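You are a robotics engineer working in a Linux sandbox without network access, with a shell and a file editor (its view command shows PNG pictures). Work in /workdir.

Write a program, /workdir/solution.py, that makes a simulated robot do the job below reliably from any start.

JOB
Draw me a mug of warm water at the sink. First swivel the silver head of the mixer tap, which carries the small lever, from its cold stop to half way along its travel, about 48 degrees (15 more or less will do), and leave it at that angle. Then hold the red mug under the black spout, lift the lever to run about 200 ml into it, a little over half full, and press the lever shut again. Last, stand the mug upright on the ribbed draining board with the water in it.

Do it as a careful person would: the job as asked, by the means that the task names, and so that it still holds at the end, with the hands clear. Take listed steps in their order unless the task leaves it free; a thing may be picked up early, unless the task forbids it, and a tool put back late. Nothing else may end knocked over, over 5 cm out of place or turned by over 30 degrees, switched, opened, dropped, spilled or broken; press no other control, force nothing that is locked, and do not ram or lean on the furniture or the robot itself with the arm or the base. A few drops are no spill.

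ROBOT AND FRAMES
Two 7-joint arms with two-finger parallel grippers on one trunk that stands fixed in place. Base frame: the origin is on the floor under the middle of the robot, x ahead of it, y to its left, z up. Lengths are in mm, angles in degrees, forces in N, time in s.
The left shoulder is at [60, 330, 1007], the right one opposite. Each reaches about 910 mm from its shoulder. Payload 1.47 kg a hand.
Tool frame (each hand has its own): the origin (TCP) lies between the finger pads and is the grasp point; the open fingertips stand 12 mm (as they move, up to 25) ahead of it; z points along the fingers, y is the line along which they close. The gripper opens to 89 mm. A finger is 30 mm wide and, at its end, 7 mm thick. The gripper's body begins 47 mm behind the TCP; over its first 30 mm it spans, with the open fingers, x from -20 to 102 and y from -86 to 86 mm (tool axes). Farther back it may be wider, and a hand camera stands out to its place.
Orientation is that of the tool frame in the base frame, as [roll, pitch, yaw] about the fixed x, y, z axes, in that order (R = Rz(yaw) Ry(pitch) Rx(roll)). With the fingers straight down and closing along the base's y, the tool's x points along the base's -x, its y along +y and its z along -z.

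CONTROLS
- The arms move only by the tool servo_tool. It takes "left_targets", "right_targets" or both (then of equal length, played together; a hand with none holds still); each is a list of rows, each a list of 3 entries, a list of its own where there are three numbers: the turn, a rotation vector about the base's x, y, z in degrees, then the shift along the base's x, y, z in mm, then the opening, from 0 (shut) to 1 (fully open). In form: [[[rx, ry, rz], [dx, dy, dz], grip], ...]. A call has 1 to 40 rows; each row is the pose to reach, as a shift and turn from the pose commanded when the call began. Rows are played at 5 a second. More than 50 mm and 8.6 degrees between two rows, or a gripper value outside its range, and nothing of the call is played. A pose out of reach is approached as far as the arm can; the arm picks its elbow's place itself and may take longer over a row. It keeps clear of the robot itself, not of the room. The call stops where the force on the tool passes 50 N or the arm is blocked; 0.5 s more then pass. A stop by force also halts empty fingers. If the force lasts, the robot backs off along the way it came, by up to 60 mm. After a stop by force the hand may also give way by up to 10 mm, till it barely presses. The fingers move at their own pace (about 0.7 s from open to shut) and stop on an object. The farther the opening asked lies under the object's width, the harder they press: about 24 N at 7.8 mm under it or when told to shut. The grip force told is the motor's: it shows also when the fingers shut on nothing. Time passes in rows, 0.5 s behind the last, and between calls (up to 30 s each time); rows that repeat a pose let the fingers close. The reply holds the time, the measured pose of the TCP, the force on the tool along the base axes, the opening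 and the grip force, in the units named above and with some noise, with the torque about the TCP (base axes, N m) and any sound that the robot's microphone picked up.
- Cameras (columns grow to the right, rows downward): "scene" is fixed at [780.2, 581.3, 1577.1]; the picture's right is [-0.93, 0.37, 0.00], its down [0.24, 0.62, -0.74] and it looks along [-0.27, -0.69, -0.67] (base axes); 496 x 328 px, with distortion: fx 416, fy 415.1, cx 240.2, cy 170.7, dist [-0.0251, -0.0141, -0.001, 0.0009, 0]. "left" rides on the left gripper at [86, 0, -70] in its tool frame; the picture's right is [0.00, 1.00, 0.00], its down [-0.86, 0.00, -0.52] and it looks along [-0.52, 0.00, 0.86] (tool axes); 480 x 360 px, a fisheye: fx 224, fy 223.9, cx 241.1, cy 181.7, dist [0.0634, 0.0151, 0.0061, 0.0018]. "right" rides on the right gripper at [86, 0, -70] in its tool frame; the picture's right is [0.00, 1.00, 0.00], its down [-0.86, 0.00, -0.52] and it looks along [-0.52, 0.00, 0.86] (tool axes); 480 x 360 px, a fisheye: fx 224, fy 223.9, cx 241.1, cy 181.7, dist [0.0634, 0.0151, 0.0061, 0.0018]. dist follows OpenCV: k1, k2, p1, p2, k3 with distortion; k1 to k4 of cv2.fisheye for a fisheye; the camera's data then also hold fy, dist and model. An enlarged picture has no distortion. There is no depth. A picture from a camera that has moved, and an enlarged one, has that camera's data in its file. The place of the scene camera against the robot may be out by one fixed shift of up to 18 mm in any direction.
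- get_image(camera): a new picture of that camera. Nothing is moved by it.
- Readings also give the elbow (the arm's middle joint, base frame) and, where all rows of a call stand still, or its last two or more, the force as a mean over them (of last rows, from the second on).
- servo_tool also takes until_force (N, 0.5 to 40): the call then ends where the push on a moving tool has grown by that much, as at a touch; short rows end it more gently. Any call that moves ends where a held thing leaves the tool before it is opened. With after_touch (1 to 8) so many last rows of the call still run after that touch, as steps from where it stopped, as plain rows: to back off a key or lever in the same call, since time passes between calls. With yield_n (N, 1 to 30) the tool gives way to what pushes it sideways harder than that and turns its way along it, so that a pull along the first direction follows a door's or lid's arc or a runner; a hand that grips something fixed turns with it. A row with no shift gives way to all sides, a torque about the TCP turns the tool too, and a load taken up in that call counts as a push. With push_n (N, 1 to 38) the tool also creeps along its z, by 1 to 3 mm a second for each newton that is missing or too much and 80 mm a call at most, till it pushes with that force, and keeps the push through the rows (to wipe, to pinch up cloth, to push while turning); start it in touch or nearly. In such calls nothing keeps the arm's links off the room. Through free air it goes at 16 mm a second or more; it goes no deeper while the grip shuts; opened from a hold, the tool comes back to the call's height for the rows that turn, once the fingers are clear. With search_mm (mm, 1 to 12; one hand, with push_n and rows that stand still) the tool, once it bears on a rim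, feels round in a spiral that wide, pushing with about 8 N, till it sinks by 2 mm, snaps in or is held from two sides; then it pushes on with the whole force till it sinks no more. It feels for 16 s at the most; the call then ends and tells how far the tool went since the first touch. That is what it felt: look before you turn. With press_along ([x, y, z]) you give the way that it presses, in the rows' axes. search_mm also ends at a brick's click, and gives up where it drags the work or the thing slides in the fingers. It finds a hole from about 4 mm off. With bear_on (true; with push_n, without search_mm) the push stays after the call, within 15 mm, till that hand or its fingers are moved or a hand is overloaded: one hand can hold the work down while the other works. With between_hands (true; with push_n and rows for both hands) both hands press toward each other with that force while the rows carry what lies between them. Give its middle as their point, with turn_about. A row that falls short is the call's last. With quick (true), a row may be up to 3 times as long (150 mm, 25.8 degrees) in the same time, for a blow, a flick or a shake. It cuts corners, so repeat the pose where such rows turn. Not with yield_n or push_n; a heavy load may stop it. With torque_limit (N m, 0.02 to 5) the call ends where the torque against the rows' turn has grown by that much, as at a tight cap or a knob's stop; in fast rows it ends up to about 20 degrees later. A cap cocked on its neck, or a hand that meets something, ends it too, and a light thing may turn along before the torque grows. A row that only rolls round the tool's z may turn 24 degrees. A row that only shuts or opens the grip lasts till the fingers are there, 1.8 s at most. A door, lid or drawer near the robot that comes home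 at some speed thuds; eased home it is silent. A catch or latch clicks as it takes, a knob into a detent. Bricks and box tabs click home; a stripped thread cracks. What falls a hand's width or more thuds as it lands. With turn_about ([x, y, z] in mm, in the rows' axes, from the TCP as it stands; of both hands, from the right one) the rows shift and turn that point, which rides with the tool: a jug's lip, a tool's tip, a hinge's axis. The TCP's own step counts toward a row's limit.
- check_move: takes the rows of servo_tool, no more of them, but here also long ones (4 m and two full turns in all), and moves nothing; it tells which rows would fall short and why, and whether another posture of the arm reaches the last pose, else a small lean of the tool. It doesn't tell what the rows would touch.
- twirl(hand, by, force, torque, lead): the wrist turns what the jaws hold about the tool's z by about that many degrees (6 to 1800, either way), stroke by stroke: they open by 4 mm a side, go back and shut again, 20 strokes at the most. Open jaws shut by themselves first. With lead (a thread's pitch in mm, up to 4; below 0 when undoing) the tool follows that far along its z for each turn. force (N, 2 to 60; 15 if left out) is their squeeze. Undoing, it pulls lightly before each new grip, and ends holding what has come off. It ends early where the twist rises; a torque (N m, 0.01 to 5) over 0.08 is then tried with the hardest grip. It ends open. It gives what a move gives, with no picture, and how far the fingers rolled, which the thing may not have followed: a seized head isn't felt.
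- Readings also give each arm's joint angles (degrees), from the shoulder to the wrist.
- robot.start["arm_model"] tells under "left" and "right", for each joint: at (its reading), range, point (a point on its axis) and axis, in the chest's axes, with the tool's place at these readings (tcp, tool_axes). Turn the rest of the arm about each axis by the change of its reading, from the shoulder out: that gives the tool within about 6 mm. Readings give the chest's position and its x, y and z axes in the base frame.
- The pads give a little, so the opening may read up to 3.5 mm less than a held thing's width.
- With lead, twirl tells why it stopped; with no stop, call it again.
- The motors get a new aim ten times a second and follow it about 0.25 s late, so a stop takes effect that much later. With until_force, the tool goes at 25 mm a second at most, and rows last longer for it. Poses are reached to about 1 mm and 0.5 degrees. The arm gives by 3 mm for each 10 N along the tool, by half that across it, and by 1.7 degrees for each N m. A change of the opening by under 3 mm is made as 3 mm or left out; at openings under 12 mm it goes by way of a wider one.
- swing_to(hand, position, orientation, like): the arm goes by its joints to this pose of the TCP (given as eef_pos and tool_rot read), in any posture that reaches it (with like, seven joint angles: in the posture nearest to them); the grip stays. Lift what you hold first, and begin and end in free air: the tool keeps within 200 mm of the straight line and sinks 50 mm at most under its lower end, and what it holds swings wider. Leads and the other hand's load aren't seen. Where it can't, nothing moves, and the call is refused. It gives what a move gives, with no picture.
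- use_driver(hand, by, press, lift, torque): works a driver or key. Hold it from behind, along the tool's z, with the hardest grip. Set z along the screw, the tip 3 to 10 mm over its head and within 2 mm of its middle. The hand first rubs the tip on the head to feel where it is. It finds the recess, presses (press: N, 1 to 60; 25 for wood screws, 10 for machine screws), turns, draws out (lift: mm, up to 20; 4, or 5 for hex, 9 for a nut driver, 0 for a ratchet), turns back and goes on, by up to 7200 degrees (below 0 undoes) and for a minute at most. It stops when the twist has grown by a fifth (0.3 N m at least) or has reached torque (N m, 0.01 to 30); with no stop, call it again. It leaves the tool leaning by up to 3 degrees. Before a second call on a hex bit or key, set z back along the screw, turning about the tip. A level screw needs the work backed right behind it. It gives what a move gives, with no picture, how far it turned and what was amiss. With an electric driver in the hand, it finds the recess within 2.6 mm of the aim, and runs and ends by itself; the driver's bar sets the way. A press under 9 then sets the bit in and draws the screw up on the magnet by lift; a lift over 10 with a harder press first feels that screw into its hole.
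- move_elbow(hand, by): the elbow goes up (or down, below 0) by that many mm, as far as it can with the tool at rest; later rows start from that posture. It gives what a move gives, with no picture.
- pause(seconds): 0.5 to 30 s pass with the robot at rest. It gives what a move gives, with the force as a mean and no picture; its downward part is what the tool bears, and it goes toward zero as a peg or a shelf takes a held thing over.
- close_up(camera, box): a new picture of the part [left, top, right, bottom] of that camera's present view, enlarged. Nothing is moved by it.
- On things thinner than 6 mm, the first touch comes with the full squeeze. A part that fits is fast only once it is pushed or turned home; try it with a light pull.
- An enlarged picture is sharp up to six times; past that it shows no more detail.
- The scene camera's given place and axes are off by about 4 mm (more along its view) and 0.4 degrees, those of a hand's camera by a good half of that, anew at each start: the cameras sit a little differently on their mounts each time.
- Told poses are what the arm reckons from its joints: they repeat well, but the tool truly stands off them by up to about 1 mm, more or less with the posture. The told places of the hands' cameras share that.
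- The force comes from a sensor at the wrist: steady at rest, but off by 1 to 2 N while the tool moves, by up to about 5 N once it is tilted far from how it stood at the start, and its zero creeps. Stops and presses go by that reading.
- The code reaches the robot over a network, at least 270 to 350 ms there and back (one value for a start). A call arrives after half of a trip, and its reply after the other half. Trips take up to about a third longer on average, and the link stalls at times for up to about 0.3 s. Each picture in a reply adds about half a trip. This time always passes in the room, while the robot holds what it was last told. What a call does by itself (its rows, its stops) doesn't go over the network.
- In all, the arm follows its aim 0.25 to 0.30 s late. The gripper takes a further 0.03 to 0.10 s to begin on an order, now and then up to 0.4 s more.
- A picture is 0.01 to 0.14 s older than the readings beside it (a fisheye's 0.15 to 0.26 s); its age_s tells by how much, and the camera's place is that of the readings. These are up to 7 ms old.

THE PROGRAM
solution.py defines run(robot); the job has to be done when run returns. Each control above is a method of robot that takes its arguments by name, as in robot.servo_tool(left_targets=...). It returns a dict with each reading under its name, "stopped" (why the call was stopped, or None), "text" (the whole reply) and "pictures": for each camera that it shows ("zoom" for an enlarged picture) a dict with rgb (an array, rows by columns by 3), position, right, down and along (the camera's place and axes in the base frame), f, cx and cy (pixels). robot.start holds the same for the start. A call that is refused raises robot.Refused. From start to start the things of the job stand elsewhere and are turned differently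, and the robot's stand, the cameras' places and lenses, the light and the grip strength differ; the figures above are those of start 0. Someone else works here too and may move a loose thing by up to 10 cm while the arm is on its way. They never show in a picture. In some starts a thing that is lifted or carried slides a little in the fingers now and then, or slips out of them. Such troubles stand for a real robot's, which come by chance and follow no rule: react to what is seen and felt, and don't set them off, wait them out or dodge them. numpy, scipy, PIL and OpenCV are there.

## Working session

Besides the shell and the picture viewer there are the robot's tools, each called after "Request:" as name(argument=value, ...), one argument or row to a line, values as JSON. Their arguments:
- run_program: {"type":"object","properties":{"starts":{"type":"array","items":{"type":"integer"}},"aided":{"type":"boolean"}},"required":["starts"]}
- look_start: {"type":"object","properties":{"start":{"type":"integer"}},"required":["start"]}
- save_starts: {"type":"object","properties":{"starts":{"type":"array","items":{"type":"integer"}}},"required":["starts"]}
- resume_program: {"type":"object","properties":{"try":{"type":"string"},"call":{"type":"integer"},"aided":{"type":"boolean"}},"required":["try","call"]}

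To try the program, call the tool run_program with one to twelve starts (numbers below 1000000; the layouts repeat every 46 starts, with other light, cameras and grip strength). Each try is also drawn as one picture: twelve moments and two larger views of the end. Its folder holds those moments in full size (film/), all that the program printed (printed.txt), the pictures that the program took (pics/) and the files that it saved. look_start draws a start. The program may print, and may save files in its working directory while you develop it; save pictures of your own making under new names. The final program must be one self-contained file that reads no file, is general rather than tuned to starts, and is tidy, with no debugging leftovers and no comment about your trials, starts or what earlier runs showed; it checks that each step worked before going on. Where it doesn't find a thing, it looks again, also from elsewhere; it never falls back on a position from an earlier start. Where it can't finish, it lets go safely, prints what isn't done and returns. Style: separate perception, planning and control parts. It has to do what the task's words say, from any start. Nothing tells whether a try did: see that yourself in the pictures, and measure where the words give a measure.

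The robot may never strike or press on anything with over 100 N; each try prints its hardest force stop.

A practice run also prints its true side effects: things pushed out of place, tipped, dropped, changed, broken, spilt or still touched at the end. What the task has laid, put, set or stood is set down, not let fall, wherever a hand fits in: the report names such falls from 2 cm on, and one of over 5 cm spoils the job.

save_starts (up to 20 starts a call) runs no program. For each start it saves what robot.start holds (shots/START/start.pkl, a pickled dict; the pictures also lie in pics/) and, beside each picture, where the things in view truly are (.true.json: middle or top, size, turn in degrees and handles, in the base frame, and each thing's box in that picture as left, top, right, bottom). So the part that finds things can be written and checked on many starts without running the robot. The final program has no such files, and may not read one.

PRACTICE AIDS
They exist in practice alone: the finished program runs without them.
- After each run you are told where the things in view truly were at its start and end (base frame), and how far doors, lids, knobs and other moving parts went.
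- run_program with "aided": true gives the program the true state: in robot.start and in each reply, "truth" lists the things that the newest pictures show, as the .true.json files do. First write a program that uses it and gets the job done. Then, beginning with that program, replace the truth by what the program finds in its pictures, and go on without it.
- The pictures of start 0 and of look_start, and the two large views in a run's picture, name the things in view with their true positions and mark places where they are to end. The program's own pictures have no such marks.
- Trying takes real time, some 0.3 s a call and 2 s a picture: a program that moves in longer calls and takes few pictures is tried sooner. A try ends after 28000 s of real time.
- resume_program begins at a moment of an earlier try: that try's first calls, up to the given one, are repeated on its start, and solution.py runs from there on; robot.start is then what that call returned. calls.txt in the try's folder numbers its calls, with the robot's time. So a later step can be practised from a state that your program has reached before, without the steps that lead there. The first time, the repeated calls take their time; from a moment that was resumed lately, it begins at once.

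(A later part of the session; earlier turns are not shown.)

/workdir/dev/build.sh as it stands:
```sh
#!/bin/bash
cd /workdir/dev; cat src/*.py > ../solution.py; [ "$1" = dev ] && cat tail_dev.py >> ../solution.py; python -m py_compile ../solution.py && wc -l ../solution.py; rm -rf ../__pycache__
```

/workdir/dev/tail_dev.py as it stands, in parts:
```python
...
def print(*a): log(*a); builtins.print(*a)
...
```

Request:
run_program(
  starts=[1075,1077,65],
  aided=true,
)

```text
start 1075: the program ran to its end; ended at 43 s after 3 calls; force stops 0; side effects: tea towel is still touched; picture: runs/024_start1075/film.png
truly, at the start (base frame, mm): tap heat knob middle [847.0, -61.0, 926.0], turned to -0.0 degrees (shut 0.0, open 95.0); mug middle [458.0, 217.0, 907.0], turned 93.0 degrees; draining board top [515.0, 135.0, 860.0], turned -90.0 degrees; tap spout middle [793.0, -114.0, 1106.0], turned to 0.0 degrees (shut -100.0, open 60.0); oven knob middle [387.0, 375.0, 790.0], turned to 0.0 degrees (shut 0.0, open 240.0); sponge middle [683.0, 86.0, 880.0]
truly, at the end (base frame, mm): tap heat knob middle [847.0, -61.0, 926.0], turned to -0.0 degrees (shut 0.0, open 95.0); mug middle [458.0, 217.0, 907.0], turned 93.0 degrees; draining board top [515.0, 135.0, 860.0], turned -90.0 degrees; tap spout middle [793.0, -114.0, 1106.0], turned to 0.0 degrees (shut -100.0, open 60.0)
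truly, parts that move: tap heat knob turns from 0 (shut) to 95 (open) degrees: -0 at the start, -0 to -0 on the way, -0 at the end; tap spout turns from -100 (shut) to 60 (open) degrees: 0 at the start, 0 to 0 on the way, 0 at the end; oven knob turns from 0 (shut) to 240 (open) degrees: 0 at the start, 0 to 0 on the way, 0 at the end

start 1077: the program ran to its end; ended at 43 s after 3 calls; force stops 0; side effects: tea towel is still touched; picture: runs/024_start1077/film.png
truly, at the start (base frame, mm): tap heat knob middle [797.0, -11.0, 926.0], turned to -0.0 degrees (shut 0.0, open 95.0); mug middle [405.0, 180.0, 907.0], turned 146.0 degrees; draining board top [465.0, 185.0, 860.0], turned -90.0 degrees; tap spout middle [743.0, -64.0, 1106.0], turned to 0.0 degrees (shut -100.0, open 60.0); sponge middle [633.0, 136.0, 880.0]
truly, at the end (base frame, mm): tap heat knob middle [797.0, -11.0, 926.0], turned to -0.0 degrees (shut 0.0, open 95.0); mug middle [405.0, 180.0, 907.0], turned 146.0 degrees; draining board top [465.0, 185.0, 860.0], turned -90.0 degrees; tap spout middle [743.0, -64.0, 1106.0], turned to 0.0 degrees (shut -100.0, open 60.0)
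truly, parts that move: tap heat knob turns from 0 (shut) to 95 (open) degrees: -0 at the start, -0 to -0 on the way, -0 at the end; tap spout turns from -100 (shut) to 60 (open) degrees: 0 at the start, 0 to 0 on the way, 0 at the end

start 65: the program ran to its end; ended at 43 s after 3 calls; force stops 0; side effects: none; picture: runs/024_start65/film.png
truly, at the start (base frame, mm): tap heat knob middle [797.0, -11.0, 926.0], turned to -0.0 degrees (shut 0.0, open 95.0); mug middle [405.0, 180.0, 907.0], turned 146.0 degrees; draining board top [465.0, 185.0, 860.0], turned -90.0 degrees; tap spout middle [743.0, -64.0, 1106.0], turned to 0.0 degrees (shut -100.0, open 60.0); sponge middle [633.0, 136.0, 880.0]; sponge cloth middle [631.0, 126.0, 865.0], its own corners [[575.0, 217.0, 862.0], [569.0, 38.0, 862.0], [577.0, 39.0, 866.0], [583.0, 218.0, 866.0]], 53% lying open
truly, at the end (base frame, mm): tap heat knob middle [797.0, -11.0, 926.0], turned to -0.0 degrees (shut 0.0, open 95.0); mug middle [405.0, 180.0, 907.0], turned 146.0 degrees; draining board top [465.0, 185.0, 860.0], turned -90.0 degrees; tap spout middle [743.0, -64.0, 1106.0], turned to 0.0 degrees (shut -100.0, open 60.0)
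truly, parts that move: tap heat knob turns from 0 (shut) to 95 (open) degrees: -0 at the start, -0 to -0 on the way, -0 at the end; tap spout turns from -100 (shut) to 60 (open) degrees: 0 at the start, 0 to 0 on the way, 0 at the end
```

```bash
cd /workdir; cat > solution.py <<'E'
def run(robot):
    import numpy as np
    print(robot.start['chest position'], robot.start['chest axes'])
    mug=[t for t in robot.start['truth'] if 'mug' in str(t)][0]
    print(mug)
    if '458' in str(mug):
        print('there and back')
        robot.servo_tool(left_targets=[[[0,0,0],[0,0,20],1.0],[[0,0,0],[0,0,0],1.0]])
    else:
        print('fingers only')
        robot.servo_tool(left_targets=[[[0,0,0],[0,0,0],0.5],[[0,0,0],[0,0,0],1.0]])
    r=robot.pause(seconds=5)
    print(r['chest position'], r['chest axes'])
E
```

```text
(no output)
```

Request:
run_program(
  starts=[1075,1077],
  aided=true,
)

```text
start 1075: the program ran to its end; ended at 7 s after 2 calls; force stops 0; side effects: tea towel is still touched; picture: runs/025_start1075/film.png
truly, at the start (base frame, mm): tap heat knob middle [847.0, -61.0, 926.0], turned to -0.0 degrees (shut 0.0, open 95.0); mug middle [458.0, 217.0, 907.0], turned 93.0 degrees; draining board top [515.0, 135.0, 860.0], turned -90.0 degrees; tap spout middle [793.0, -114.0, 1106.0], turned to 0.0 degrees (shut -100.0, open 60.0); oven knob middle [387.0, 375.0, 790.0], turned to 0.0 degrees (shut 0.0, open 240.0); sponge middle [683.0, 86.0, 880.0]
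truly, at the end (base frame, mm): tap heat knob middle [847.0, -61.0, 926.0], turned to -0.0 degrees (shut 0.0, open 95.0); mug middle [458.0, 217.0, 907.0], turned 93.0 degrees; draining board top [515.0, 135.0, 860.0], turned -90.0 degrees; tap spout middle [793.0, -114.0, 1106.0], turned to 0.0 degrees (shut -100.0, open 60.0); oven knob middle [387.0, 375.0, 790.0], turned to 0.0 degrees (shut 0.0, open 240.0); sponge middle [683.0, 86.0, 880.0]
truly, parts that move: tap heat knob turns from 0 (shut) to 95 (open) degrees: -0 at the start, -0 to -0 on the way, -0 at the end; tap spout turns from -100 (shut) to 60 (open) degrees: 0 at the start, 0 to 0 on the way, 0 at the end; oven knob turns from 0 (shut) to 240 (open) degrees: 0 at the start, 0 to 0 on the way, 0 at the end
[0.1, -0.0, 1007.0] [[1.0, -0.0002, 0.0], [0.0002, 1.0, 0.0], [0.0, 0.0, 1.0]]
{'name': 'mug', 'centre': [458.0, 217.0, 907.0], 'size': [116.0, 78.0, 95.0], 'yaw': 93.0, 'tilt': 0, 'foot_top_z': [860.0, 955.0], 'handles': [[455.0, 270.0, 915.0]]}
there and back
[0.1, -0.0, 1007.0] [[1.0, 0.0, 0.0], [0.0, 1.0, 0.0], [0.0, 0.0, 1.0]]

start 1077: the program ran to its end; ended at 8 s after 2 calls; force stops 0; side effects: none; picture: runs/025_start1077/film.png
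truly, at the start (base frame, mm): tap heat knob middle [797.0, -11.0, 926.0], turned to -0.0 degrees (shut 0.0, open 95.0); mug middle [405.0, 180.0, 907.0], turned 146.0 degrees; draining board top [465.0, 185.0, 860.0], turned -90.0 degrees; tap spout middle [743.0, -64.0, 1106.0], turned to 0.0 degrees (shut -100.0, open 60.0); sponge middle [633.0, 136.0, 880.0]
truly, at the end (base frame, mm): tap heat knob middle [797.0, -11.0, 926.0], turned to -0.0 degrees (shut 0.0, open 95.0); mug middle [405.0, 180.0, 907.0], turned 146.0 degrees; draining board top [465.0, 185.0, 860.0], turned -90.0 degrees; tap spout middle [743.0, -64.0, 1106.0], turned to 0.0 degrees (shut -100.0, open 60.0); sponge middle [633.0, 136.0, 880.0]
truly, parts that move: tap heat knob turns from 0 (shut) to 95 (open) degrees: -0 at the start, -0 to -0 on the way, -0 at the end; tap spout turns from -100 (shut) to 60 (open) degrees: 0 at the start, 0 to 0 on the way, 0 at the end
[-0.1, 0.1, 1006.8] [[1.0, -0.0002, 0.0], [0.0002, 1.0, 0.0], [0.0, 0.0, 1.0]]
{'name': 'mug', 'centre': [405.0, 180.0, 907.0], 'size': [116.0, 78.0, 95.0], 'yaw': 146.0, 'tilt': 0, 'foot_top_z': [860.0, 955.0], 'handles': [[361.0, 210.0, 915.0]]}
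fingers only
[-0.1, 0.1, 1006.8] [[1.0, 0.0, 0.0], [0.0, 1.0, 0.0], [0.0, 0.0, 1.0]]
```

```bash
cd /workdir/dev; ./build.sh; cmp ../solution.py solution_022.py && echo same
```

```text
1287 ../solution.py
same
```

Request:
run_program(
  starts=[70,71,72,73,74,75,76,77,78,79,80,81],
)

```text
start 70: the program ran to its end; ended at 146 s after 89 calls; force stops 0; side effects: none; picture: runs/026_start70/film.png
truly, at the start (base frame, mm): tap heat knob middle [797.0, -111.0, 926.0], turned to -0.0 degrees (shut 0.0, open 95.0); mug middle [439.0, 195.0, 907.0], turned -27.0 degrees; draining board top [465.0, 85.0, 860.0], turned -90.0 degrees; tap spout middle [743.0, -164.0, 1106.0], turned to 0.0 degrees (shut -100.0, open 60.0)
truly, at the end (base frame, mm): tap heat knob middle [797.0, -111.0, 926.0], turned to 49.1 degrees (shut 0.0, open 95.0); mug middle [482.0, 147.0, 907.0], turned 52.0 degrees; draining board top [465.0, 85.0, 860.0], turned -90.0 degrees; small burner cap middle [505.0, 399.0, 864.0], turned -90.0 degrees; pot lid middle [760.0, 399.0, 995.0], turned -90.0 degrees; pan support middle [505.0, 399.0, 862.0], turned -90.0 degrees; glass cooker lid middle [904.0, 549.0, 1171.0], turned to 90.0 degrees (shut 0.0, open 91.0); tap spout middle [743.0, -164.0, 1106.0], turned to 0.0 degrees (shut -100.0, open 60.0); large burner cap middle [505.0, 709.0, 864.0], turned -90.0 degrees; pan support middle [505.0, 709.0, 862.0], turned -90.0 degrees; belly pot middle [760.0, 399.0, 927.0], turned -138.0 degrees
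truly, parts that move: tap heat knob turns from 0 (shut) to 95 (open) degrees: -0 at the start, -0 to 50.4 on the way, 49.1 at the end; tap spout turns from -100 (shut) to 60 (open) degrees: 0 at the start, 0 to 0 on the way, 0 at the end; glass cooker lid turns from 0 (shut) to 91 (open) degrees: 90 at the start, 90 to 90 on the way, 90 at the end; tap lever turns from 0 (shut) to 30 (open) degrees: 0 at the start, 0 to 7.2 on the way, -0 at the end; dish spray trigger turns from 0 (shut) to 20 (open) degrees: -0 at the start, -0 to -0 on the way, -0 at the end; hand soap pump slides from 0 (shut) to 11 (open) mm: -0 at the start, -0 to -0 on the way, -0 at the end; oven knob turns from 0 (shut) to 240 (open) degrees: 0 at the start, 0 to 0 on the way, 0 at the end; back right ring knob turns from 0 (shut) to 160 (open) degrees: 0 at the start, 0 to 0 on the way, 0 at the end
The head stands 49 degrees from its cold stop.
The mug stands on the draining board with 187 ml in it.

start 71: the program ran to its end; ended at 162 s after 93 calls; force stops 0; side effects: none; picture: runs/026_start71/film.png
truly, at the start (base frame, mm): tap heat knob middle [697.0, -61.0, 926.0], turned to -0.0 degrees (shut 0.0, open 95.0); mug middle [344.0, 42.0, 907.0], turned -121.0 degrees; draining board top [365.0, 135.0, 860.0], turned -90.0 degrees; tap spout middle [643.0, -114.0, 1106.0], turned to 0.0 degrees (shut -100.0, open 60.0); sponge middle [533.0, 86.0, 880.0]; sponge cloth middle [531.0, 76.0, 865.0], its own corners [[475.0, 167.0, 862.0], [469.0, -12.0, 862.0], [477.0, -11.0, 866.0], [483.0, 168.0, 866.0]], 53% lying open; tap lever middle [699.0, -103.0, 961.0], turned to 0.0 degrees (shut 0.0, open 30.0)
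truly, at the end (base frame, mm): tap heat knob middle [697.0, -61.0, 926.0], turned to 50.2 degrees (shut 0.0, open 95.0); mug middle [375.0, 211.0, 907.0], turned 60.0 degrees; draining board top [365.0, 135.0, 860.0], turned -90.0 degrees; pot lid middle [660.0, 449.0, 995.0], turned -90.0 degrees; glass cooker lid middle [804.0, 599.0, 1171.0], turned to 90.0 degrees (shut 0.0, open 91.0); tap spout middle [643.0, -114.0, 1106.0], turned to 0.0 degrees (shut -100.0, open 60.0); belly pot middle [660.0, 449.0, 927.0], turned -138.0 degrees; small burner cap middle [405.0, 449.0, 864.0], turned -90.0 degrees; pan support middle [405.0, 449.0, 862.0], turned -90.0 degrees; pan support middle [660.0, 449.0, 862.0], turned -90.0 degrees
truly, parts that move: tap heat knob turns from 0 (shut) to 95 (open) degrees: -0 at the start, -0 to 51.3 on the way, 50.2 at the end; tap spout turns from -100 (shut) to 60 (open) degrees: 0 at the start, 0 to 0 on the way, 0 at the end; tap lever turns from 0 (shut) to 30 (open) degrees: 0 at the start, 0 to 7.2 on the way, 0 at the end; glass cooker lid turns from 0 (shut) to 91 (open) degrees: 90 at the start, 90 to 90 on the way, 90 at the end; dish spray trigger turns from 0 (shut) to 20 (open) degrees: -0 at the start, -0 to -0 on the way, -0 at the end; hand soap pump slides from 0 (shut) to 11 (open) mm: -0 at the start, -0 to -0 on the way, -0 at the end; oven knob turns from 0 (shut) to 240 (open) degrees: 0 at the start, 0 to 0 on the way, 0 at the end
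The head stands 51 degrees from its cold stop.
The mug stands on the draining board with 198 ml in it.

start 72: the program ran to its end; ended at 168 s after 91 calls; force stops 0; side effects: none; picture: runs/026_start72/film.png
truly, at the start (base frame, mm): tap heat knob middle [797.0, -111.0, 926.0], turned to -0.0 degrees (shut 0.0, open 95.0); mug middle [406.0, -21.0, 907.0], turned -112.0 degrees; draining board top [465.0, 85.0, 860.0], turned -90.0 degrees; sponge middle [633.0, 36.0, 880.0]; sponge cloth middle [631.0, 26.0, 865.0], its own corners [[575.0, 117.0, 862.0], [569.0, -62.0, 862.0], [577.0, -61.0, 866.0], [583.0, 118.0, 866.0]], 53% lying open; tap spout middle [743.0, -164.0, 1106.0], turned to 0.0 degrees (shut -100.0, open 60.0); oven knob middle [337.0, 325.0, 790.0], turned to 0.0 degrees (shut 0.0, open 240.0)
truly, at the end (base frame, mm): tap heat knob middle [797.0, -111.0, 926.0], turned to 48.7 degrees (shut 0.0, open 95.0); mug middle [477.0, 157.0, 907.0], turned 49.0 degrees; draining board top [465.0, 85.0, 860.0], turned -90.0 degrees; small burner cap middle [505.0, 399.0, 864.0], turned -90.0 degrees; pot lid middle [760.0, 399.0, 995.0], turned -90.0 degrees; pan support middle [505.0, 399.0, 862.0], turned -90.0 degrees; glass cooker lid middle [904.0, 549.0, 1171.0], turned to 90.0 degrees (shut 0.0, open 91.0); tap spout middle [743.0, -164.0, 1106.0], turned to 0.0 degrees (shut -100.0, open 60.0); large burner cap middle [505.0, 709.0, 864.0], turned -90.0 degrees; pan support middle [505.0, 709.0, 862.0], turned -90.0 degrees; belly pot middle [760.0, 399.0, 927.0], turned -138.0 degrees
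truly, parts that move: tap heat knob turns from 0 (shut) to 95 (open) degrees: -0 at the start, -0 to 50.2 on the way, 48.7 at the end; tap spout turns from -100 (shut) to 60 (open) degrees: 0 at the start, 0 to 0 on the way, 0 at the end; oven knob turns from 0 (shut) to 240 (open) degrees: 0 at the start, 0 to 0 on the way, 0 at the end; glass cooker lid turns from 0 (shut) to 91 (open) degrees: 90 at the start, 90 to 90 on the way, 90 at the end; tap lever turns from 0 (shut) to 30 (open) degrees: 0 at the start, 0 to 7.6 on the way, 0 at the end; dish spray trigger turns from 0 (shut) to 20 (open) degrees: -0 at the start, -0 to -0 on the way, -0 at the end; hand soap pump slides from 0 (shut) to 11 (open) mm: -0 at the start, -0 to -0 on the way, -0 at the end
The head stands 49 degrees from its cold stop.
The mug stands on the draining board with 198 ml in it.

start 73: the program ran to its end; ended at 149 s after 89 calls; force stops 0; side effects: none; picture: runs/026_start73/film.png
truly, at the start (base frame, mm): tap heat knob middle [697.0, -11.0, 926.0], turned to -0.0 degrees (shut 0.0, open 95.0); mug middle [381.0, 134.0, 907.0], turned -171.0 degrees; draining board top [365.0, 185.0, 860.0], turned -90.0 degrees; tap spout middle [643.0, -64.0, 1106.0], turned to 0.0 degrees (shut -100.0, open 60.0); sponge middle [533.0, 136.0, 880.0]; sponge cloth middle [531.0, 126.0, 865.0], its own corners [[475.0, 217.0, 862.0], [469.0, 38.0, 862.0], [477.0, 39.0, 866.0], [483.0, 218.0, 866.0]], 53% lying open; tap lever middle [699.0, -53.0, 961.0], turned to 0.0 degrees (shut 0.0, open 30.0); dish spray trigger middle [779.0, -150.0, 1027.0], turned to -0.0 degrees (shut 0.0, open 20.0)
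truly, at the end (base frame, mm): tap heat knob middle [697.0, -11.0, 926.0], turned to 49.9 degrees (shut 0.0, open 95.0); mug middle [375.0, 228.0, 907.0], turned 62.0 degrees; draining board top [365.0, 185.0, 860.0], turned -90.0 degrees; pot lid middle [660.0, 499.0, 995.0], turned -90.0 degrees; glass cooker lid middle [804.0, 649.0, 1171.0], turned to 90.0 degrees (shut 0.0, open 91.0); belly pot middle [660.0, 499.0, 927.0], turned -138.0 degrees; small burner cap middle [405.0, 499.0, 864.0], turned -90.0 degrees; pan support middle [405.0, 499.0, 862.0], turned -90.0 degrees; tap spout middle [643.0, -64.0, 1106.0], turned to 0.0 degrees (shut -100.0, open 60.0); pan support middle [660.0, 499.0, 862.0], turned -90.0 degrees
truly, parts that move: tap heat knob turns from 0 (shut) to 95 (open) degrees: -0 at the start, -0 to 51 on the way, 49.9 at the end; tap spout turns from -100 (shut) to 60 (open) degrees: 0 at the start, 0 to 0 on the way, 0 at the end; tap lever turns from 0 (shut) to 30 (open) degrees: 0 at the start, 0 to 7.2 on the way, -0 at the end; dish spray trigger turns from 0 (shut) to 20 (open) degrees: -0 at the start, -0 to -0 on the way, -0 at the end; glass cooker lid turns from 0 (shut) to 91 (open) degrees: 90 at the start, 90 to 90 on the way, 90 at the end; hand soap pump slides from 0 (shut) to 11 (open) mm: -0 at the start, -0 to -0 on the way, -0 at the end; oven knob turns from 0 (shut) to 240 (open) degrees: 0 at the start, 0 to 0 on the way, 0 at the end
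The head stands 50 degrees from its cold stop.
The mug stands on the draining board with 204 ml in it.

start 74: the program ran to its end; ended at 146 s after 89 calls; force stops 0; side effects: none; picture: runs/026_start74/film.png
truly, at the start (base frame, mm): tap heat knob middle [697.0, -111.0, 926.0], turned to -0.0 degrees (shut 0.0, open 95.0); mug middle [386.0, 24.0, 907.0], turned -10.0 degrees; draining board top [365.0, 85.0, 860.0], turned -90.0 degrees; tap spout middle [643.0, -164.0, 1106.0], turned to 0.0 degrees (shut -100.0, open 60.0); sponge middle [533.0, 36.0, 880.0]; sponge cloth middle [531.0, 26.0, 865.0], its own corners [[475.0, 117.0, 862.0], [469.0, -62.0, 862.0], [477.0, -61.0, 866.0], [483.0, 118.0, 866.0]], 53% lying open
truly, at the end (base frame, mm): tap heat knob middle [697.0, -111.0, 926.0], turned to 48.8 degrees (shut 0.0, open 95.0); mug middle [376.0, 162.0, 907.0], turned 55.0 degrees; draining board top [365.0, 85.0, 860.0], turned -90.0 degrees; glass cooker lid middle [804.0, 549.0, 1171.0], turned to 90.0 degrees (shut 0.0, open 91.0); pot lid middle [660.0, 399.0, 995.0], turned -90.0 degrees; tap spout middle [643.0, -164.0, 1106.0], turned to 0.0 degrees (shut -100.0, open 60.0); belly pot middle [660.0, 399.0, 927.0], turned -138.0 degrees; small burner cap middle [405.0, 399.0, 864.0], turned -90.0 degrees; pan support middle [405.0, 399.0, 862.0], turned -90.0 degrees; pan support middle [660.0, 399.0, 862.0], turned -90.0 degrees; large burner cap middle [405.0, 709.0, 864.0], turned -90.0 degrees
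truly, parts that move: tap heat knob turns from 0 (shut) to 95 (open) degrees: -0 at the start, -0 to 50.2 on the way, 48.8 at the end; tap spout turns from -100 (shut) to 60 (open) degrees: 0 at the start, 0 to 0 on the way, 0 at the end; glass cooker lid turns from 0 (shut) to 91 (open) degrees: 90 at the start, 90 to 90 on the way, 90 at the end; tap lever turns from 0 (shut) to 30 (open) degrees: 0 at the start, 0 to 7 on the way, -0 at the end; dish spray trigger turns from 0 (shut) to 20 (open) degrees: -0 at the start, -0 to -0 on the way, -0 at the end; hand soap pump slides from 0 (shut) to 11 (open) mm: -0 at the start, -0 to -0 on the way, -0 at the end; oven knob turns from 0 (shut) to 240 (open) degrees: 0 at the start, 0 to 0 on the way, 0 at the end
The head stands 49 degrees from its cold stop.
The mug stands on the draining board with 194 ml in it.

start 75: the program ran to its end; ended at 157 s after 89 calls; force stops 0; side effects: none; picture: runs/026_start75/film.png
truly, at the start (base frame, mm): tap heat knob middle [747.0, -61.0, 926.0], turned to -0.0 degrees (shut 0.0, open 95.0); mug middle [366.0, 128.0, 907.0], turned -178.0 degrees; draining board top [415.0, 135.0, 860.0], turned -90.0 degrees; sponge middle [583.0, 86.0, 880.0]; tap spout middle [693.0, -114.0, 1106.0], turned to 0.0 degrees (shut -100.0, open 60.0); sponge cloth middle [581.0, 76.0, 865.0], its own corners [[525.0, 167.0, 862.0], [519.0, -12.0, 862.0], [527.0, -11.0, 866.0], [533.0, 168.0, 866.0]], 53% lying open; small burner cap middle [455.0, 449.0, 864.0], turned -90.0 degrees; pan support middle [455.0, 449.0, 862.0], turned -90.0 degrees; pot lid middle [710.0, 449.0, 995.0], turned -90.0 degrees; oven knob middle [287.0, 375.0, 790.0], turned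 to 0.0 degrees (shut 0.0, open 240.0)
truly, at the end (base frame, mm): tap heat knob middle [747.0, -61.0, 926.0], turned to 50.3 degrees (shut 0.0, open 95.0); mug middle [428.0, 195.0, 907.0], turned 55.0 degrees; draining board top [415.0, 135.0, 860.0], turned -90.0 degrees; pot lid middle [710.0, 449.0, 995.0], turned -90.0 degrees; small burner cap middle [455.0, 449.0, 864.0], turned -90.0 degrees; pan support middle [455.0, 449.0, 862.0], turned -90.0 degrees; glass cooker lid middle [854.0, 599.0, 1171.0], turned to 90.0 degrees (shut 0.0, open 91.0); belly pot middle [710.0, 449.0, 927.0], turned -138.0 degrees; tap spout middle [693.0, -114.0, 1106.0], turned to 0.0 degrees (shut -100.0, open 60.0)
truly, parts that move: tap heat knob turns from 0 (shut) to 95 (open) degrees: -0 at the start, -0 to 51.4 on the way, 50.3 at the end; tap spout turns from -100 (shut) to 60 (open) degrees: 0 at the start, 0 to 0 on the way, 0 at the end; oven knob turns from 0 (shut) to 240 (open) degrees: 0 at the start, 0 to 0 on the way, 0 at the end; glass cooker lid turns from 0 (shut) to 91 (open) degrees: 90 at the start, 90 to 90 on the way, 90 at the end; tap lever turns from 0 (shut) to 30 (open) degrees: 0 at the start, 0 to 7.1 on the way, -0 at the end; dish spray trigger turns from 0 (shut) to 20 (open) degrees: -0 at the start, -0 to -0 on the way, -0 at the end; hand soap pump slides from 0 (shut) to 11 (open) mm: -0 at the start, -0 to -0 on the way, -0 at the end
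The head stands 50 degrees from its cold stop.
The mug stands on the draining board with 202 ml in it.

start 76: the program ran to its end; ended at 155 s after 89 calls; force stops 0; side effects: none; picture: runs/026_start76/film.png
truly, at the start (base frame, mm): tap heat knob middle [797.0, -111.0, 926.0], turned to -0.0 degrees (shut 0.0, open 95.0); mug middle [453.0, 56.0, 907.0], turned -76.0 degrees; draining board top [465.0, 85.0, 860.0], turned -90.0 degrees; sponge middle [633.0, 36.0, 880.0]; sponge cloth middle [631.0, 26.0, 865.0], its own corners [[575.0, 117.0, 862.0], [569.0, -62.0, 862.0], [577.0, -61.0, 866.0], [583.0, 118.0, 866.0]], 53% lying open; oven knob middle [337.0, 325.0, 790.0], turned to 0.0 degrees (shut 0.0, open 240.0); small burner cap middle [505.0, 399.0, 864.0], turned -90.0 degrees; pan support middle [505.0, 399.0, 862.0], turned -90.0 degrees; tap spout middle [743.0, -164.0, 1106.0], turned to 0.0 degrees (shut -100.0, open 60.0)
truly, at the end (base frame, mm): tap heat knob middle [797.0, -111.0, 926.0], turned to 49.6 degrees (shut 0.0, open 95.0); mug middle [479.0, 155.0, 907.0], turned 49.0 degrees; draining board top [465.0, 85.0, 860.0], turned -90.0 degrees; small burner cap middle [505.0, 399.0, 864.0], turned -90.0 degrees; pot lid middle [760.0, 399.0, 995.0], turned -90.0 degrees; pan support middle [505.0, 399.0, 862.0], turned -90.0 degrees; glass cooker lid middle [904.0, 549.0, 1171.0], turned to 90.0 degrees (shut 0.0, open 91.0); tap spout middle [743.0, -164.0, 1106.0], turned to 0.0 degrees (shut -100.0, open 60.0); large burner cap middle [505.0, 709.0, 864.0], turned -90.0 degrees; pan support middle [505.0, 709.0, 862.0], turned -90.0 degrees; belly pot middle [760.0, 399.0, 927.0], turned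 -138.0 degrees
truly, parts that move: tap heat knob turns from 0 (shut) to 95 (open) degrees: -0 at the start, -0 to 51 on the way, 49.6 at the end; oven knob turns from 0 (shut) to 240 (open) degrees: 0 at the start, 0 to 0 on the way, 0 at the end; tap spout turns from -100 (shut) to 60 (open) degrees: 0 at the start, 0 to 0 on the way, 0 at the end; glass cooker lid turns from 0 (shut) to 91 (open) degrees: 90 at the start, 90 to 90 on the way, 90 at the end; tap lever turns from 0 (shut) to 30 (open) degrees: 0 at the start, 0 to 7.2 on the way, -0 at the end; dish spray trigger turns from 0 (shut) to 20 (open) degrees: -0 at the start, -0 to -0 on the way, -0 at the end; hand soap pump slides from 0 (shut) to 11 (open) mm: -0 at the start, -0 to -0 on the way, -0 at the end
The head stands 50 degrees from its cold stop.
The mug stands on the draining board with 200 ml in it.

start 77: the program ran to its end; ended at 161 s after 89 calls; force stops 0; side effects: none; picture: runs/026_start77/film.png
truly, at the start (base frame, mm): tap heat knob middle [797.0, -61.0, 926.0], turned to -0.0 degrees (shut 0.0, open 95.0); mug middle [503.0, 58.0, 907.0], turned -85.0 degrees; draining board top [465.0, 135.0, 860.0], turned -90.0 degrees; tap spout middle [743.0, -114.0, 1106.0], turned to 0.0 degrees (shut -100.0, open 60.0); sponge middle [633.0, 86.0, 880.0]; sponge cloth middle [631.0, 76.0, 865.0], its own corners [[575.0, 167.0, 862.0], [569.0, -12.0, 862.0], [577.0, -11.0, 866.0], [583.0, 168.0, 866.0]], 53% lying open
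truly, at the end (base frame, mm): tap heat knob middle [797.0, -61.0, 926.0], turned to 47.8 degrees (shut 0.0, open 95.0); mug middle [479.0, 145.0, 907.0], turned 49.0 degrees; draining board top [465.0, 135.0, 860.0], turned -90.0 degrees; small burner cap middle [505.0, 449.0, 864.0], turned -90.0 degrees; pot lid middle [760.0, 449.0, 995.0], turned -90.0 degrees; pan support middle [505.0, 449.0, 862.0], turned -90.0 degrees; belly pot middle [760.0, 449.0, 927.0], turned -138.0 degrees; glass cooker lid middle [904.0, 599.0, 1171.0], turned to 90.0 degrees (shut 0.0, open 91.0)
truly, parts that move: tap heat knob turns from 0 (shut) to 95 (open) degrees: -0 at the start, -0 to 49.2 on the way, 47.8 at the end; tap spout turns from -100 (shut) to 60 (open) degrees: 0 at the start, 0 to 0 on the way, 0 at the end; tap lever turns from 0 (shut) to 30 (open) degrees: 0 at the start, 0 to 7.3 on the way, -0 at the end; dish spray trigger turns from 0 (shut) to 20 (open) degrees: -0 at the start, -0 to -0 on the way, -0 at the end; hand soap pump slides from 0 (shut) to 11 (open) mm: -0 at the start, -0 to -0 on the way, -0 at the end; oven knob turns from 0 (shut) to 240 (open) degrees: 0 at the start, 0 to 0 on the way, 0 at the end; glass cooker lid turns from 0 (shut) to 91 (open) degrees: 90 at the start, 90 to 90 on the way, 90 at the end
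The head stands 49 degrees from its cold stop.
The mug stands on the draining board with 206 ml in it.

start 78: the program ran to its end; ended at 152 s after 93 calls; force stops 0; side effects: none; picture: runs/026_start78/film.png
truly, at the start (base frame, mm): tap heat knob middle [747.0, -111.0, 926.0], turned to -0.0 degrees (shut 0.0, open 95.0); mug middle [362.0, 182.0, 907.0], turned -39.0 degrees; draining board top [415.0, 85.0, 860.0], turned -90.0 degrees; tap spout middle [693.0, -164.0, 1106.0], turned to 0.0 degrees (shut -100.0, open 60.0); sponge middle [583.0, 36.0, 880.0]; sponge cloth middle [581.0, 26.0, 865.0], its own corners [[525.0, 117.0, 862.0], [519.0, -62.0, 862.0], [527.0, -61.0, 866.0], [533.0, 118.0, 866.0]], 53% lying open; small burner cap middle [455.0, 399.0, 864.0], turned -90.0 degrees; pan support middle [455.0, 399.0, 862.0], turned -90.0 degrees; oven knob middle [287.0, 325.0, 790.0], turned to 0.0 degrees (shut 0.0, open 240.0)
truly, at the end (base frame, mm): tap heat knob middle [747.0, -111.0, 926.0], turned to 48.8 degrees (shut 0.0, open 95.0); mug middle [429.0, 162.0, 907.0], turned 55.0 degrees; draining board top [415.0, 85.0, 860.0], turned -90.0 degrees; pot lid middle [710.0, 399.0, 995.0], turned -90.0 degrees; glass cooker lid middle [854.0, 549.0, 1171.0], turned to 90.0 degrees (shut 0.0, open 91.0); tap spout middle [693.0, -164.0, 1106.0], turned to 0.0 degrees (shut -100.0, open 60.0); small burner cap middle [455.0, 399.0, 864.0], turned -90.0 degrees; pan support middle [455.0, 399.0, 862.0], turned -90.0 degrees; belly pot middle [710.0, 399.0, 927.0], turned -138.0 degrees; large burner cap middle [455.0, 709.0, 864.0], turned -90.0 degrees; pan support middle [455.0, 709.0, 862.0], turned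 -90.0 degrees
truly, parts that move: tap heat knob turns from 0 (shut) to 95 (open) degrees: -0 at the start, -0 to 50.5 on the way, 48.8 at the end; tap spout turns from -100 (shut) to 60 (open) degrees: 0 at the start, 0 to 0 on the way, 0 at the end; oven knob turns from 0 (shut) to 240 (open) degrees: 0 at the start, 0 to 0 on the way, 0 at the end; glass cooker lid turns from 0 (shut) to 91 (open) degrees: 90 at the start, 90 to 90 on the way, 90 at the end; tap lever turns from 0 (shut) to 30 (open) degrees: 0 at the start, 0 to 7.1 on the way, -0 at the end; dish spray trigger turns from 0 (shut) to 20 (open) degrees: -0 at the start, -0 to -0 on the way, -0 at the end; hand soap pump slides from 0 (shut) to 11 (open) mm: -0 at the start, -0 to -0 on the way, -0 at the end; back right ring knob turns from 0 (shut) to 160 (open) degrees: 0 at the start, 0 to 0 on the way, 0 at the end
The head stands 49 degrees from its cold stop.
The mug stands on the draining board with 196 ml in it.

start 79: the program ran to its end; ended at 148 s after 89 calls; force stops 0; side effects: none; picture: runs/026_start79/film.png
truly, at the start (base frame, mm): tap heat knob middle [797.0, -11.0, 926.0], turned to -0.0 degrees (shut 0.0, open 95.0); mug middle [472.0, 148.0, 907.0], turned -19.0 degrees; draining board top [465.0, 185.0, 860.0], turned -90.0 degrees; tap spout middle [743.0, -64.0, 1106.0], turned to 0.0 degrees (shut -100.0, open 60.0); sponge middle [633.0, 136.0, 880.0]; sponge cloth middle [631.0, 126.0, 865.0], its own corners [[575.0, 217.0, 862.0], [569.0, 38.0, 862.0], [577.0, 39.0, 866.0], [583.0, 218.0, 866.0]], 53% lying open; oven knob middle [337.0, 425.0, 790.0], turned to 0.0 degrees (shut 0.0, open 240.0)
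truly, at the end (base frame, mm): tap heat knob middle [797.0, -11.0, 926.0], turned to 49.6 degrees (shut 0.0, open 95.0); mug middle [480.0, 152.0, 907.0], turned 48.0 degrees; draining board top [465.0, 185.0, 860.0], turned -90.0 degrees; small burner cap middle [505.0, 499.0, 864.0], turned -90.0 degrees; pot lid middle [760.0, 499.0, 995.0], turned -90.0 degrees; pan support middle [505.0, 499.0, 862.0], turned -90.0 degrees; belly pot middle [760.0, 499.0, 927.0], turned -138.0 degrees
truly, parts that move: tap heat knob turns from 0 (shut) to 95 (open) degrees: -0 at the start, -0 to 50.8 on the way, 49.6 at the end; tap spout turns from -100 (shut) to 60 (open) degrees: 0 at the start, 0 to 0 on the way, 0 at the end; oven knob turns from 0 (shut) to 240 (open) degrees: 0 at the start, 0 to 0 on the way, 0 at the end; tap lever turns from 0 (shut) to 30 (open) degrees: 0 at the start, 0 to 7 on the way, -0 at the end; dish spray trigger turns from 0 (shut) to 20 (open) degrees: -0 at the start, -0 to -0 on the way, -0 at the end; hand soap pump slides from 0 (shut) to 11 (open) mm: -0 at the start, -0 to -0 on the way, -0 at the end
The head stands 50 degrees from its cold stop.
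The mug stands on the draining board with 204 ml in it.

start 80: the program ran to its end; ended at 157 s after 91 calls; force stops 0; side effects: none; picture: runs/026_start80/film.png
truly, at the start (base frame, mm): tap heat knob middle [847.0, -61.0, 926.0], turned to -0.0 degrees (shut 0.0, open 95.0); mug middle [543.0, 39.0, 907.0], turned -91.0 degrees; draining board top [515.0, 135.0, 860.0], turned -90.0 degrees; sponge middle [683.0, 86.0, 880.0]; oven knob middle [387.0, 375.0, 790.0], turned to 0.0 degrees (shut 0.0, open 240.0); sponge cloth middle [681.0, 76.0, 865.0], its own corners [[625.0, 167.0, 862.0], [619.0, -12.0, 862.0], [627.0, -11.0, 866.0], [633.0, 168.0, 866.0]], 53% lying open
truly, at the end (base frame, mm): tap heat knob middle [847.0, -61.0, 926.0], turned to 49.4 degrees (shut 0.0, open 95.0); mug middle [528.0, 99.0, 907.0], turned 43.0 degrees; draining board top [515.0, 135.0, 860.0], turned -90.0 degrees; small burner cap middle [555.0, 449.0, 864.0], turned -90.0 degrees; pan support middle [555.0, 449.0, 862.0], turned -90.0 degrees; pot lid middle [810.0, 449.0, 995.0], turned -90.0 degrees
truly, parts that move: tap heat knob turns from 0 (shut) to 95 (open) degrees: -0 at the start, -0 to 50.5 on the way, 49.4 at the end; oven knob turns from 0 (shut) to 240 (open) degrees: 0 at the start, 0 to 0 on the way, 0 at the end; tap spout turns from -100 (shut) to 60 (open) degrees: 0 at the start, 0 to 0 on the way, 0 at the end; tap lever turns from 0 (shut) to 30 (open) degrees: 0 at the start, 0 to 8 on the way, -0 at the end; dish spray trigger turns from 0 (shut) to 20 (open) degrees: -0 at the start, -0 to -0 on the way, -0 at the end; hand soap pump slides from 0 (shut) to 11 (open) mm: -0 at the start, -0 to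 -0 on the way, -0 at the end
The head stands 50 degrees from its cold stop.
The mug stands on the draining board with 206 ml in it.

start 81: the program ran to its end; ended at 156 s after 89 calls; force stops 0; side effects: none; picture: runs/026_start81/film.png
truly, at the start (base frame, mm): tap heat knob middle [697.0, -61.0, 926.0], turned to -0.0 degrees (shut 0.0, open 95.0); mug middle [361.0, 154.0, 907.0], turned -76.0 degrees; draining board top [365.0, 135.0, 860.0], turned -90.0 degrees; tap spout middle [643.0, -114.0, 1106.0], turned to 0.0 degrees (shut -100.0, open 60.0); sponge middle [533.0, 86.0, 880.0]; sponge cloth middle [531.0, 76.0, 865.0], its own corners [[475.0, 167.0, 862.0], [469.0, -12.0, 862.0], [477.0, -11.0, 866.0], [483.0, 168.0, 866.0]], 53% lying open; small burner cap middle [405.0, 449.0, 864.0], turned -90.0 degrees; pan support middle [405.0, 449.0, 862.0], turned -90.0 degrees; tap lever middle [699.0, -103.0, 961.0], turned to 0.0 degrees (shut 0.0, open 30.0)
truly, at the end (base frame, mm): tap heat knob middle [697.0, -61.0, 926.0], turned to 47.7 degrees (shut 0.0, open 95.0); mug middle [379.0, 210.0, 907.0], turned 60.0 degrees; draining board top [365.0, 135.0, 860.0], turned -90.0 degrees; pot lid middle [660.0, 449.0, 995.0], turned -90.0 degrees; glass cooker lid middle [804.0, 599.0, 1171.0], turned to 90.0 degrees (shut 0.0, open 91.0); tap spout middle [643.0, -114.0, 1106.0], turned to 0.0 degrees (shut -100.0, open 60.0); belly pot middle [660.0, 449.0, 927.0], turned -138.0 degrees; small burner cap middle [405.0, 449.0, 864.0], turned -90.0 degrees; pan support middle [405.0, 449.0, 862.0], turned -90.0 degrees; pan support middle [660.0, 449.0, 862.0], turned -90.0 degrees
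truly, parts that move: tap heat knob turns from 0 (shut) to 95 (open) degrees: -0 at the start, -0 to 49 on the way, 47.7 at the end; tap spout turns from -100 (shut) to 60 (open) degrees: 0 at the start, 0 to 0 on the way, 0 at the end; tap lever turns from 0 (shut) to 30 (open) degrees: 0 at the start, 0 to 7.1 on the way, 0 at the end; glass cooker lid turns from 0 (shut) to 91 (open) degrees: 90 at the start, 90 to 90 on the way, 90 at the end; dish spray trigger turns from 0 (shut) to 20 (open) degrees: -0 at the start, -0 to -0 on the way, -0 at the end; hand soap pump slides from 0 (shut) to 11 (open) mm: -0 at the start, -0 to -0 on the way, -0 at the end; oven knob turns from 0 (shut) to 240 (open) degrees: 0 at the start, 0 to 0 on the way, 0 at the end
The head stands 49 degrees from its cold stop.
The mug stands on the draining board with 194 ml in it.
```

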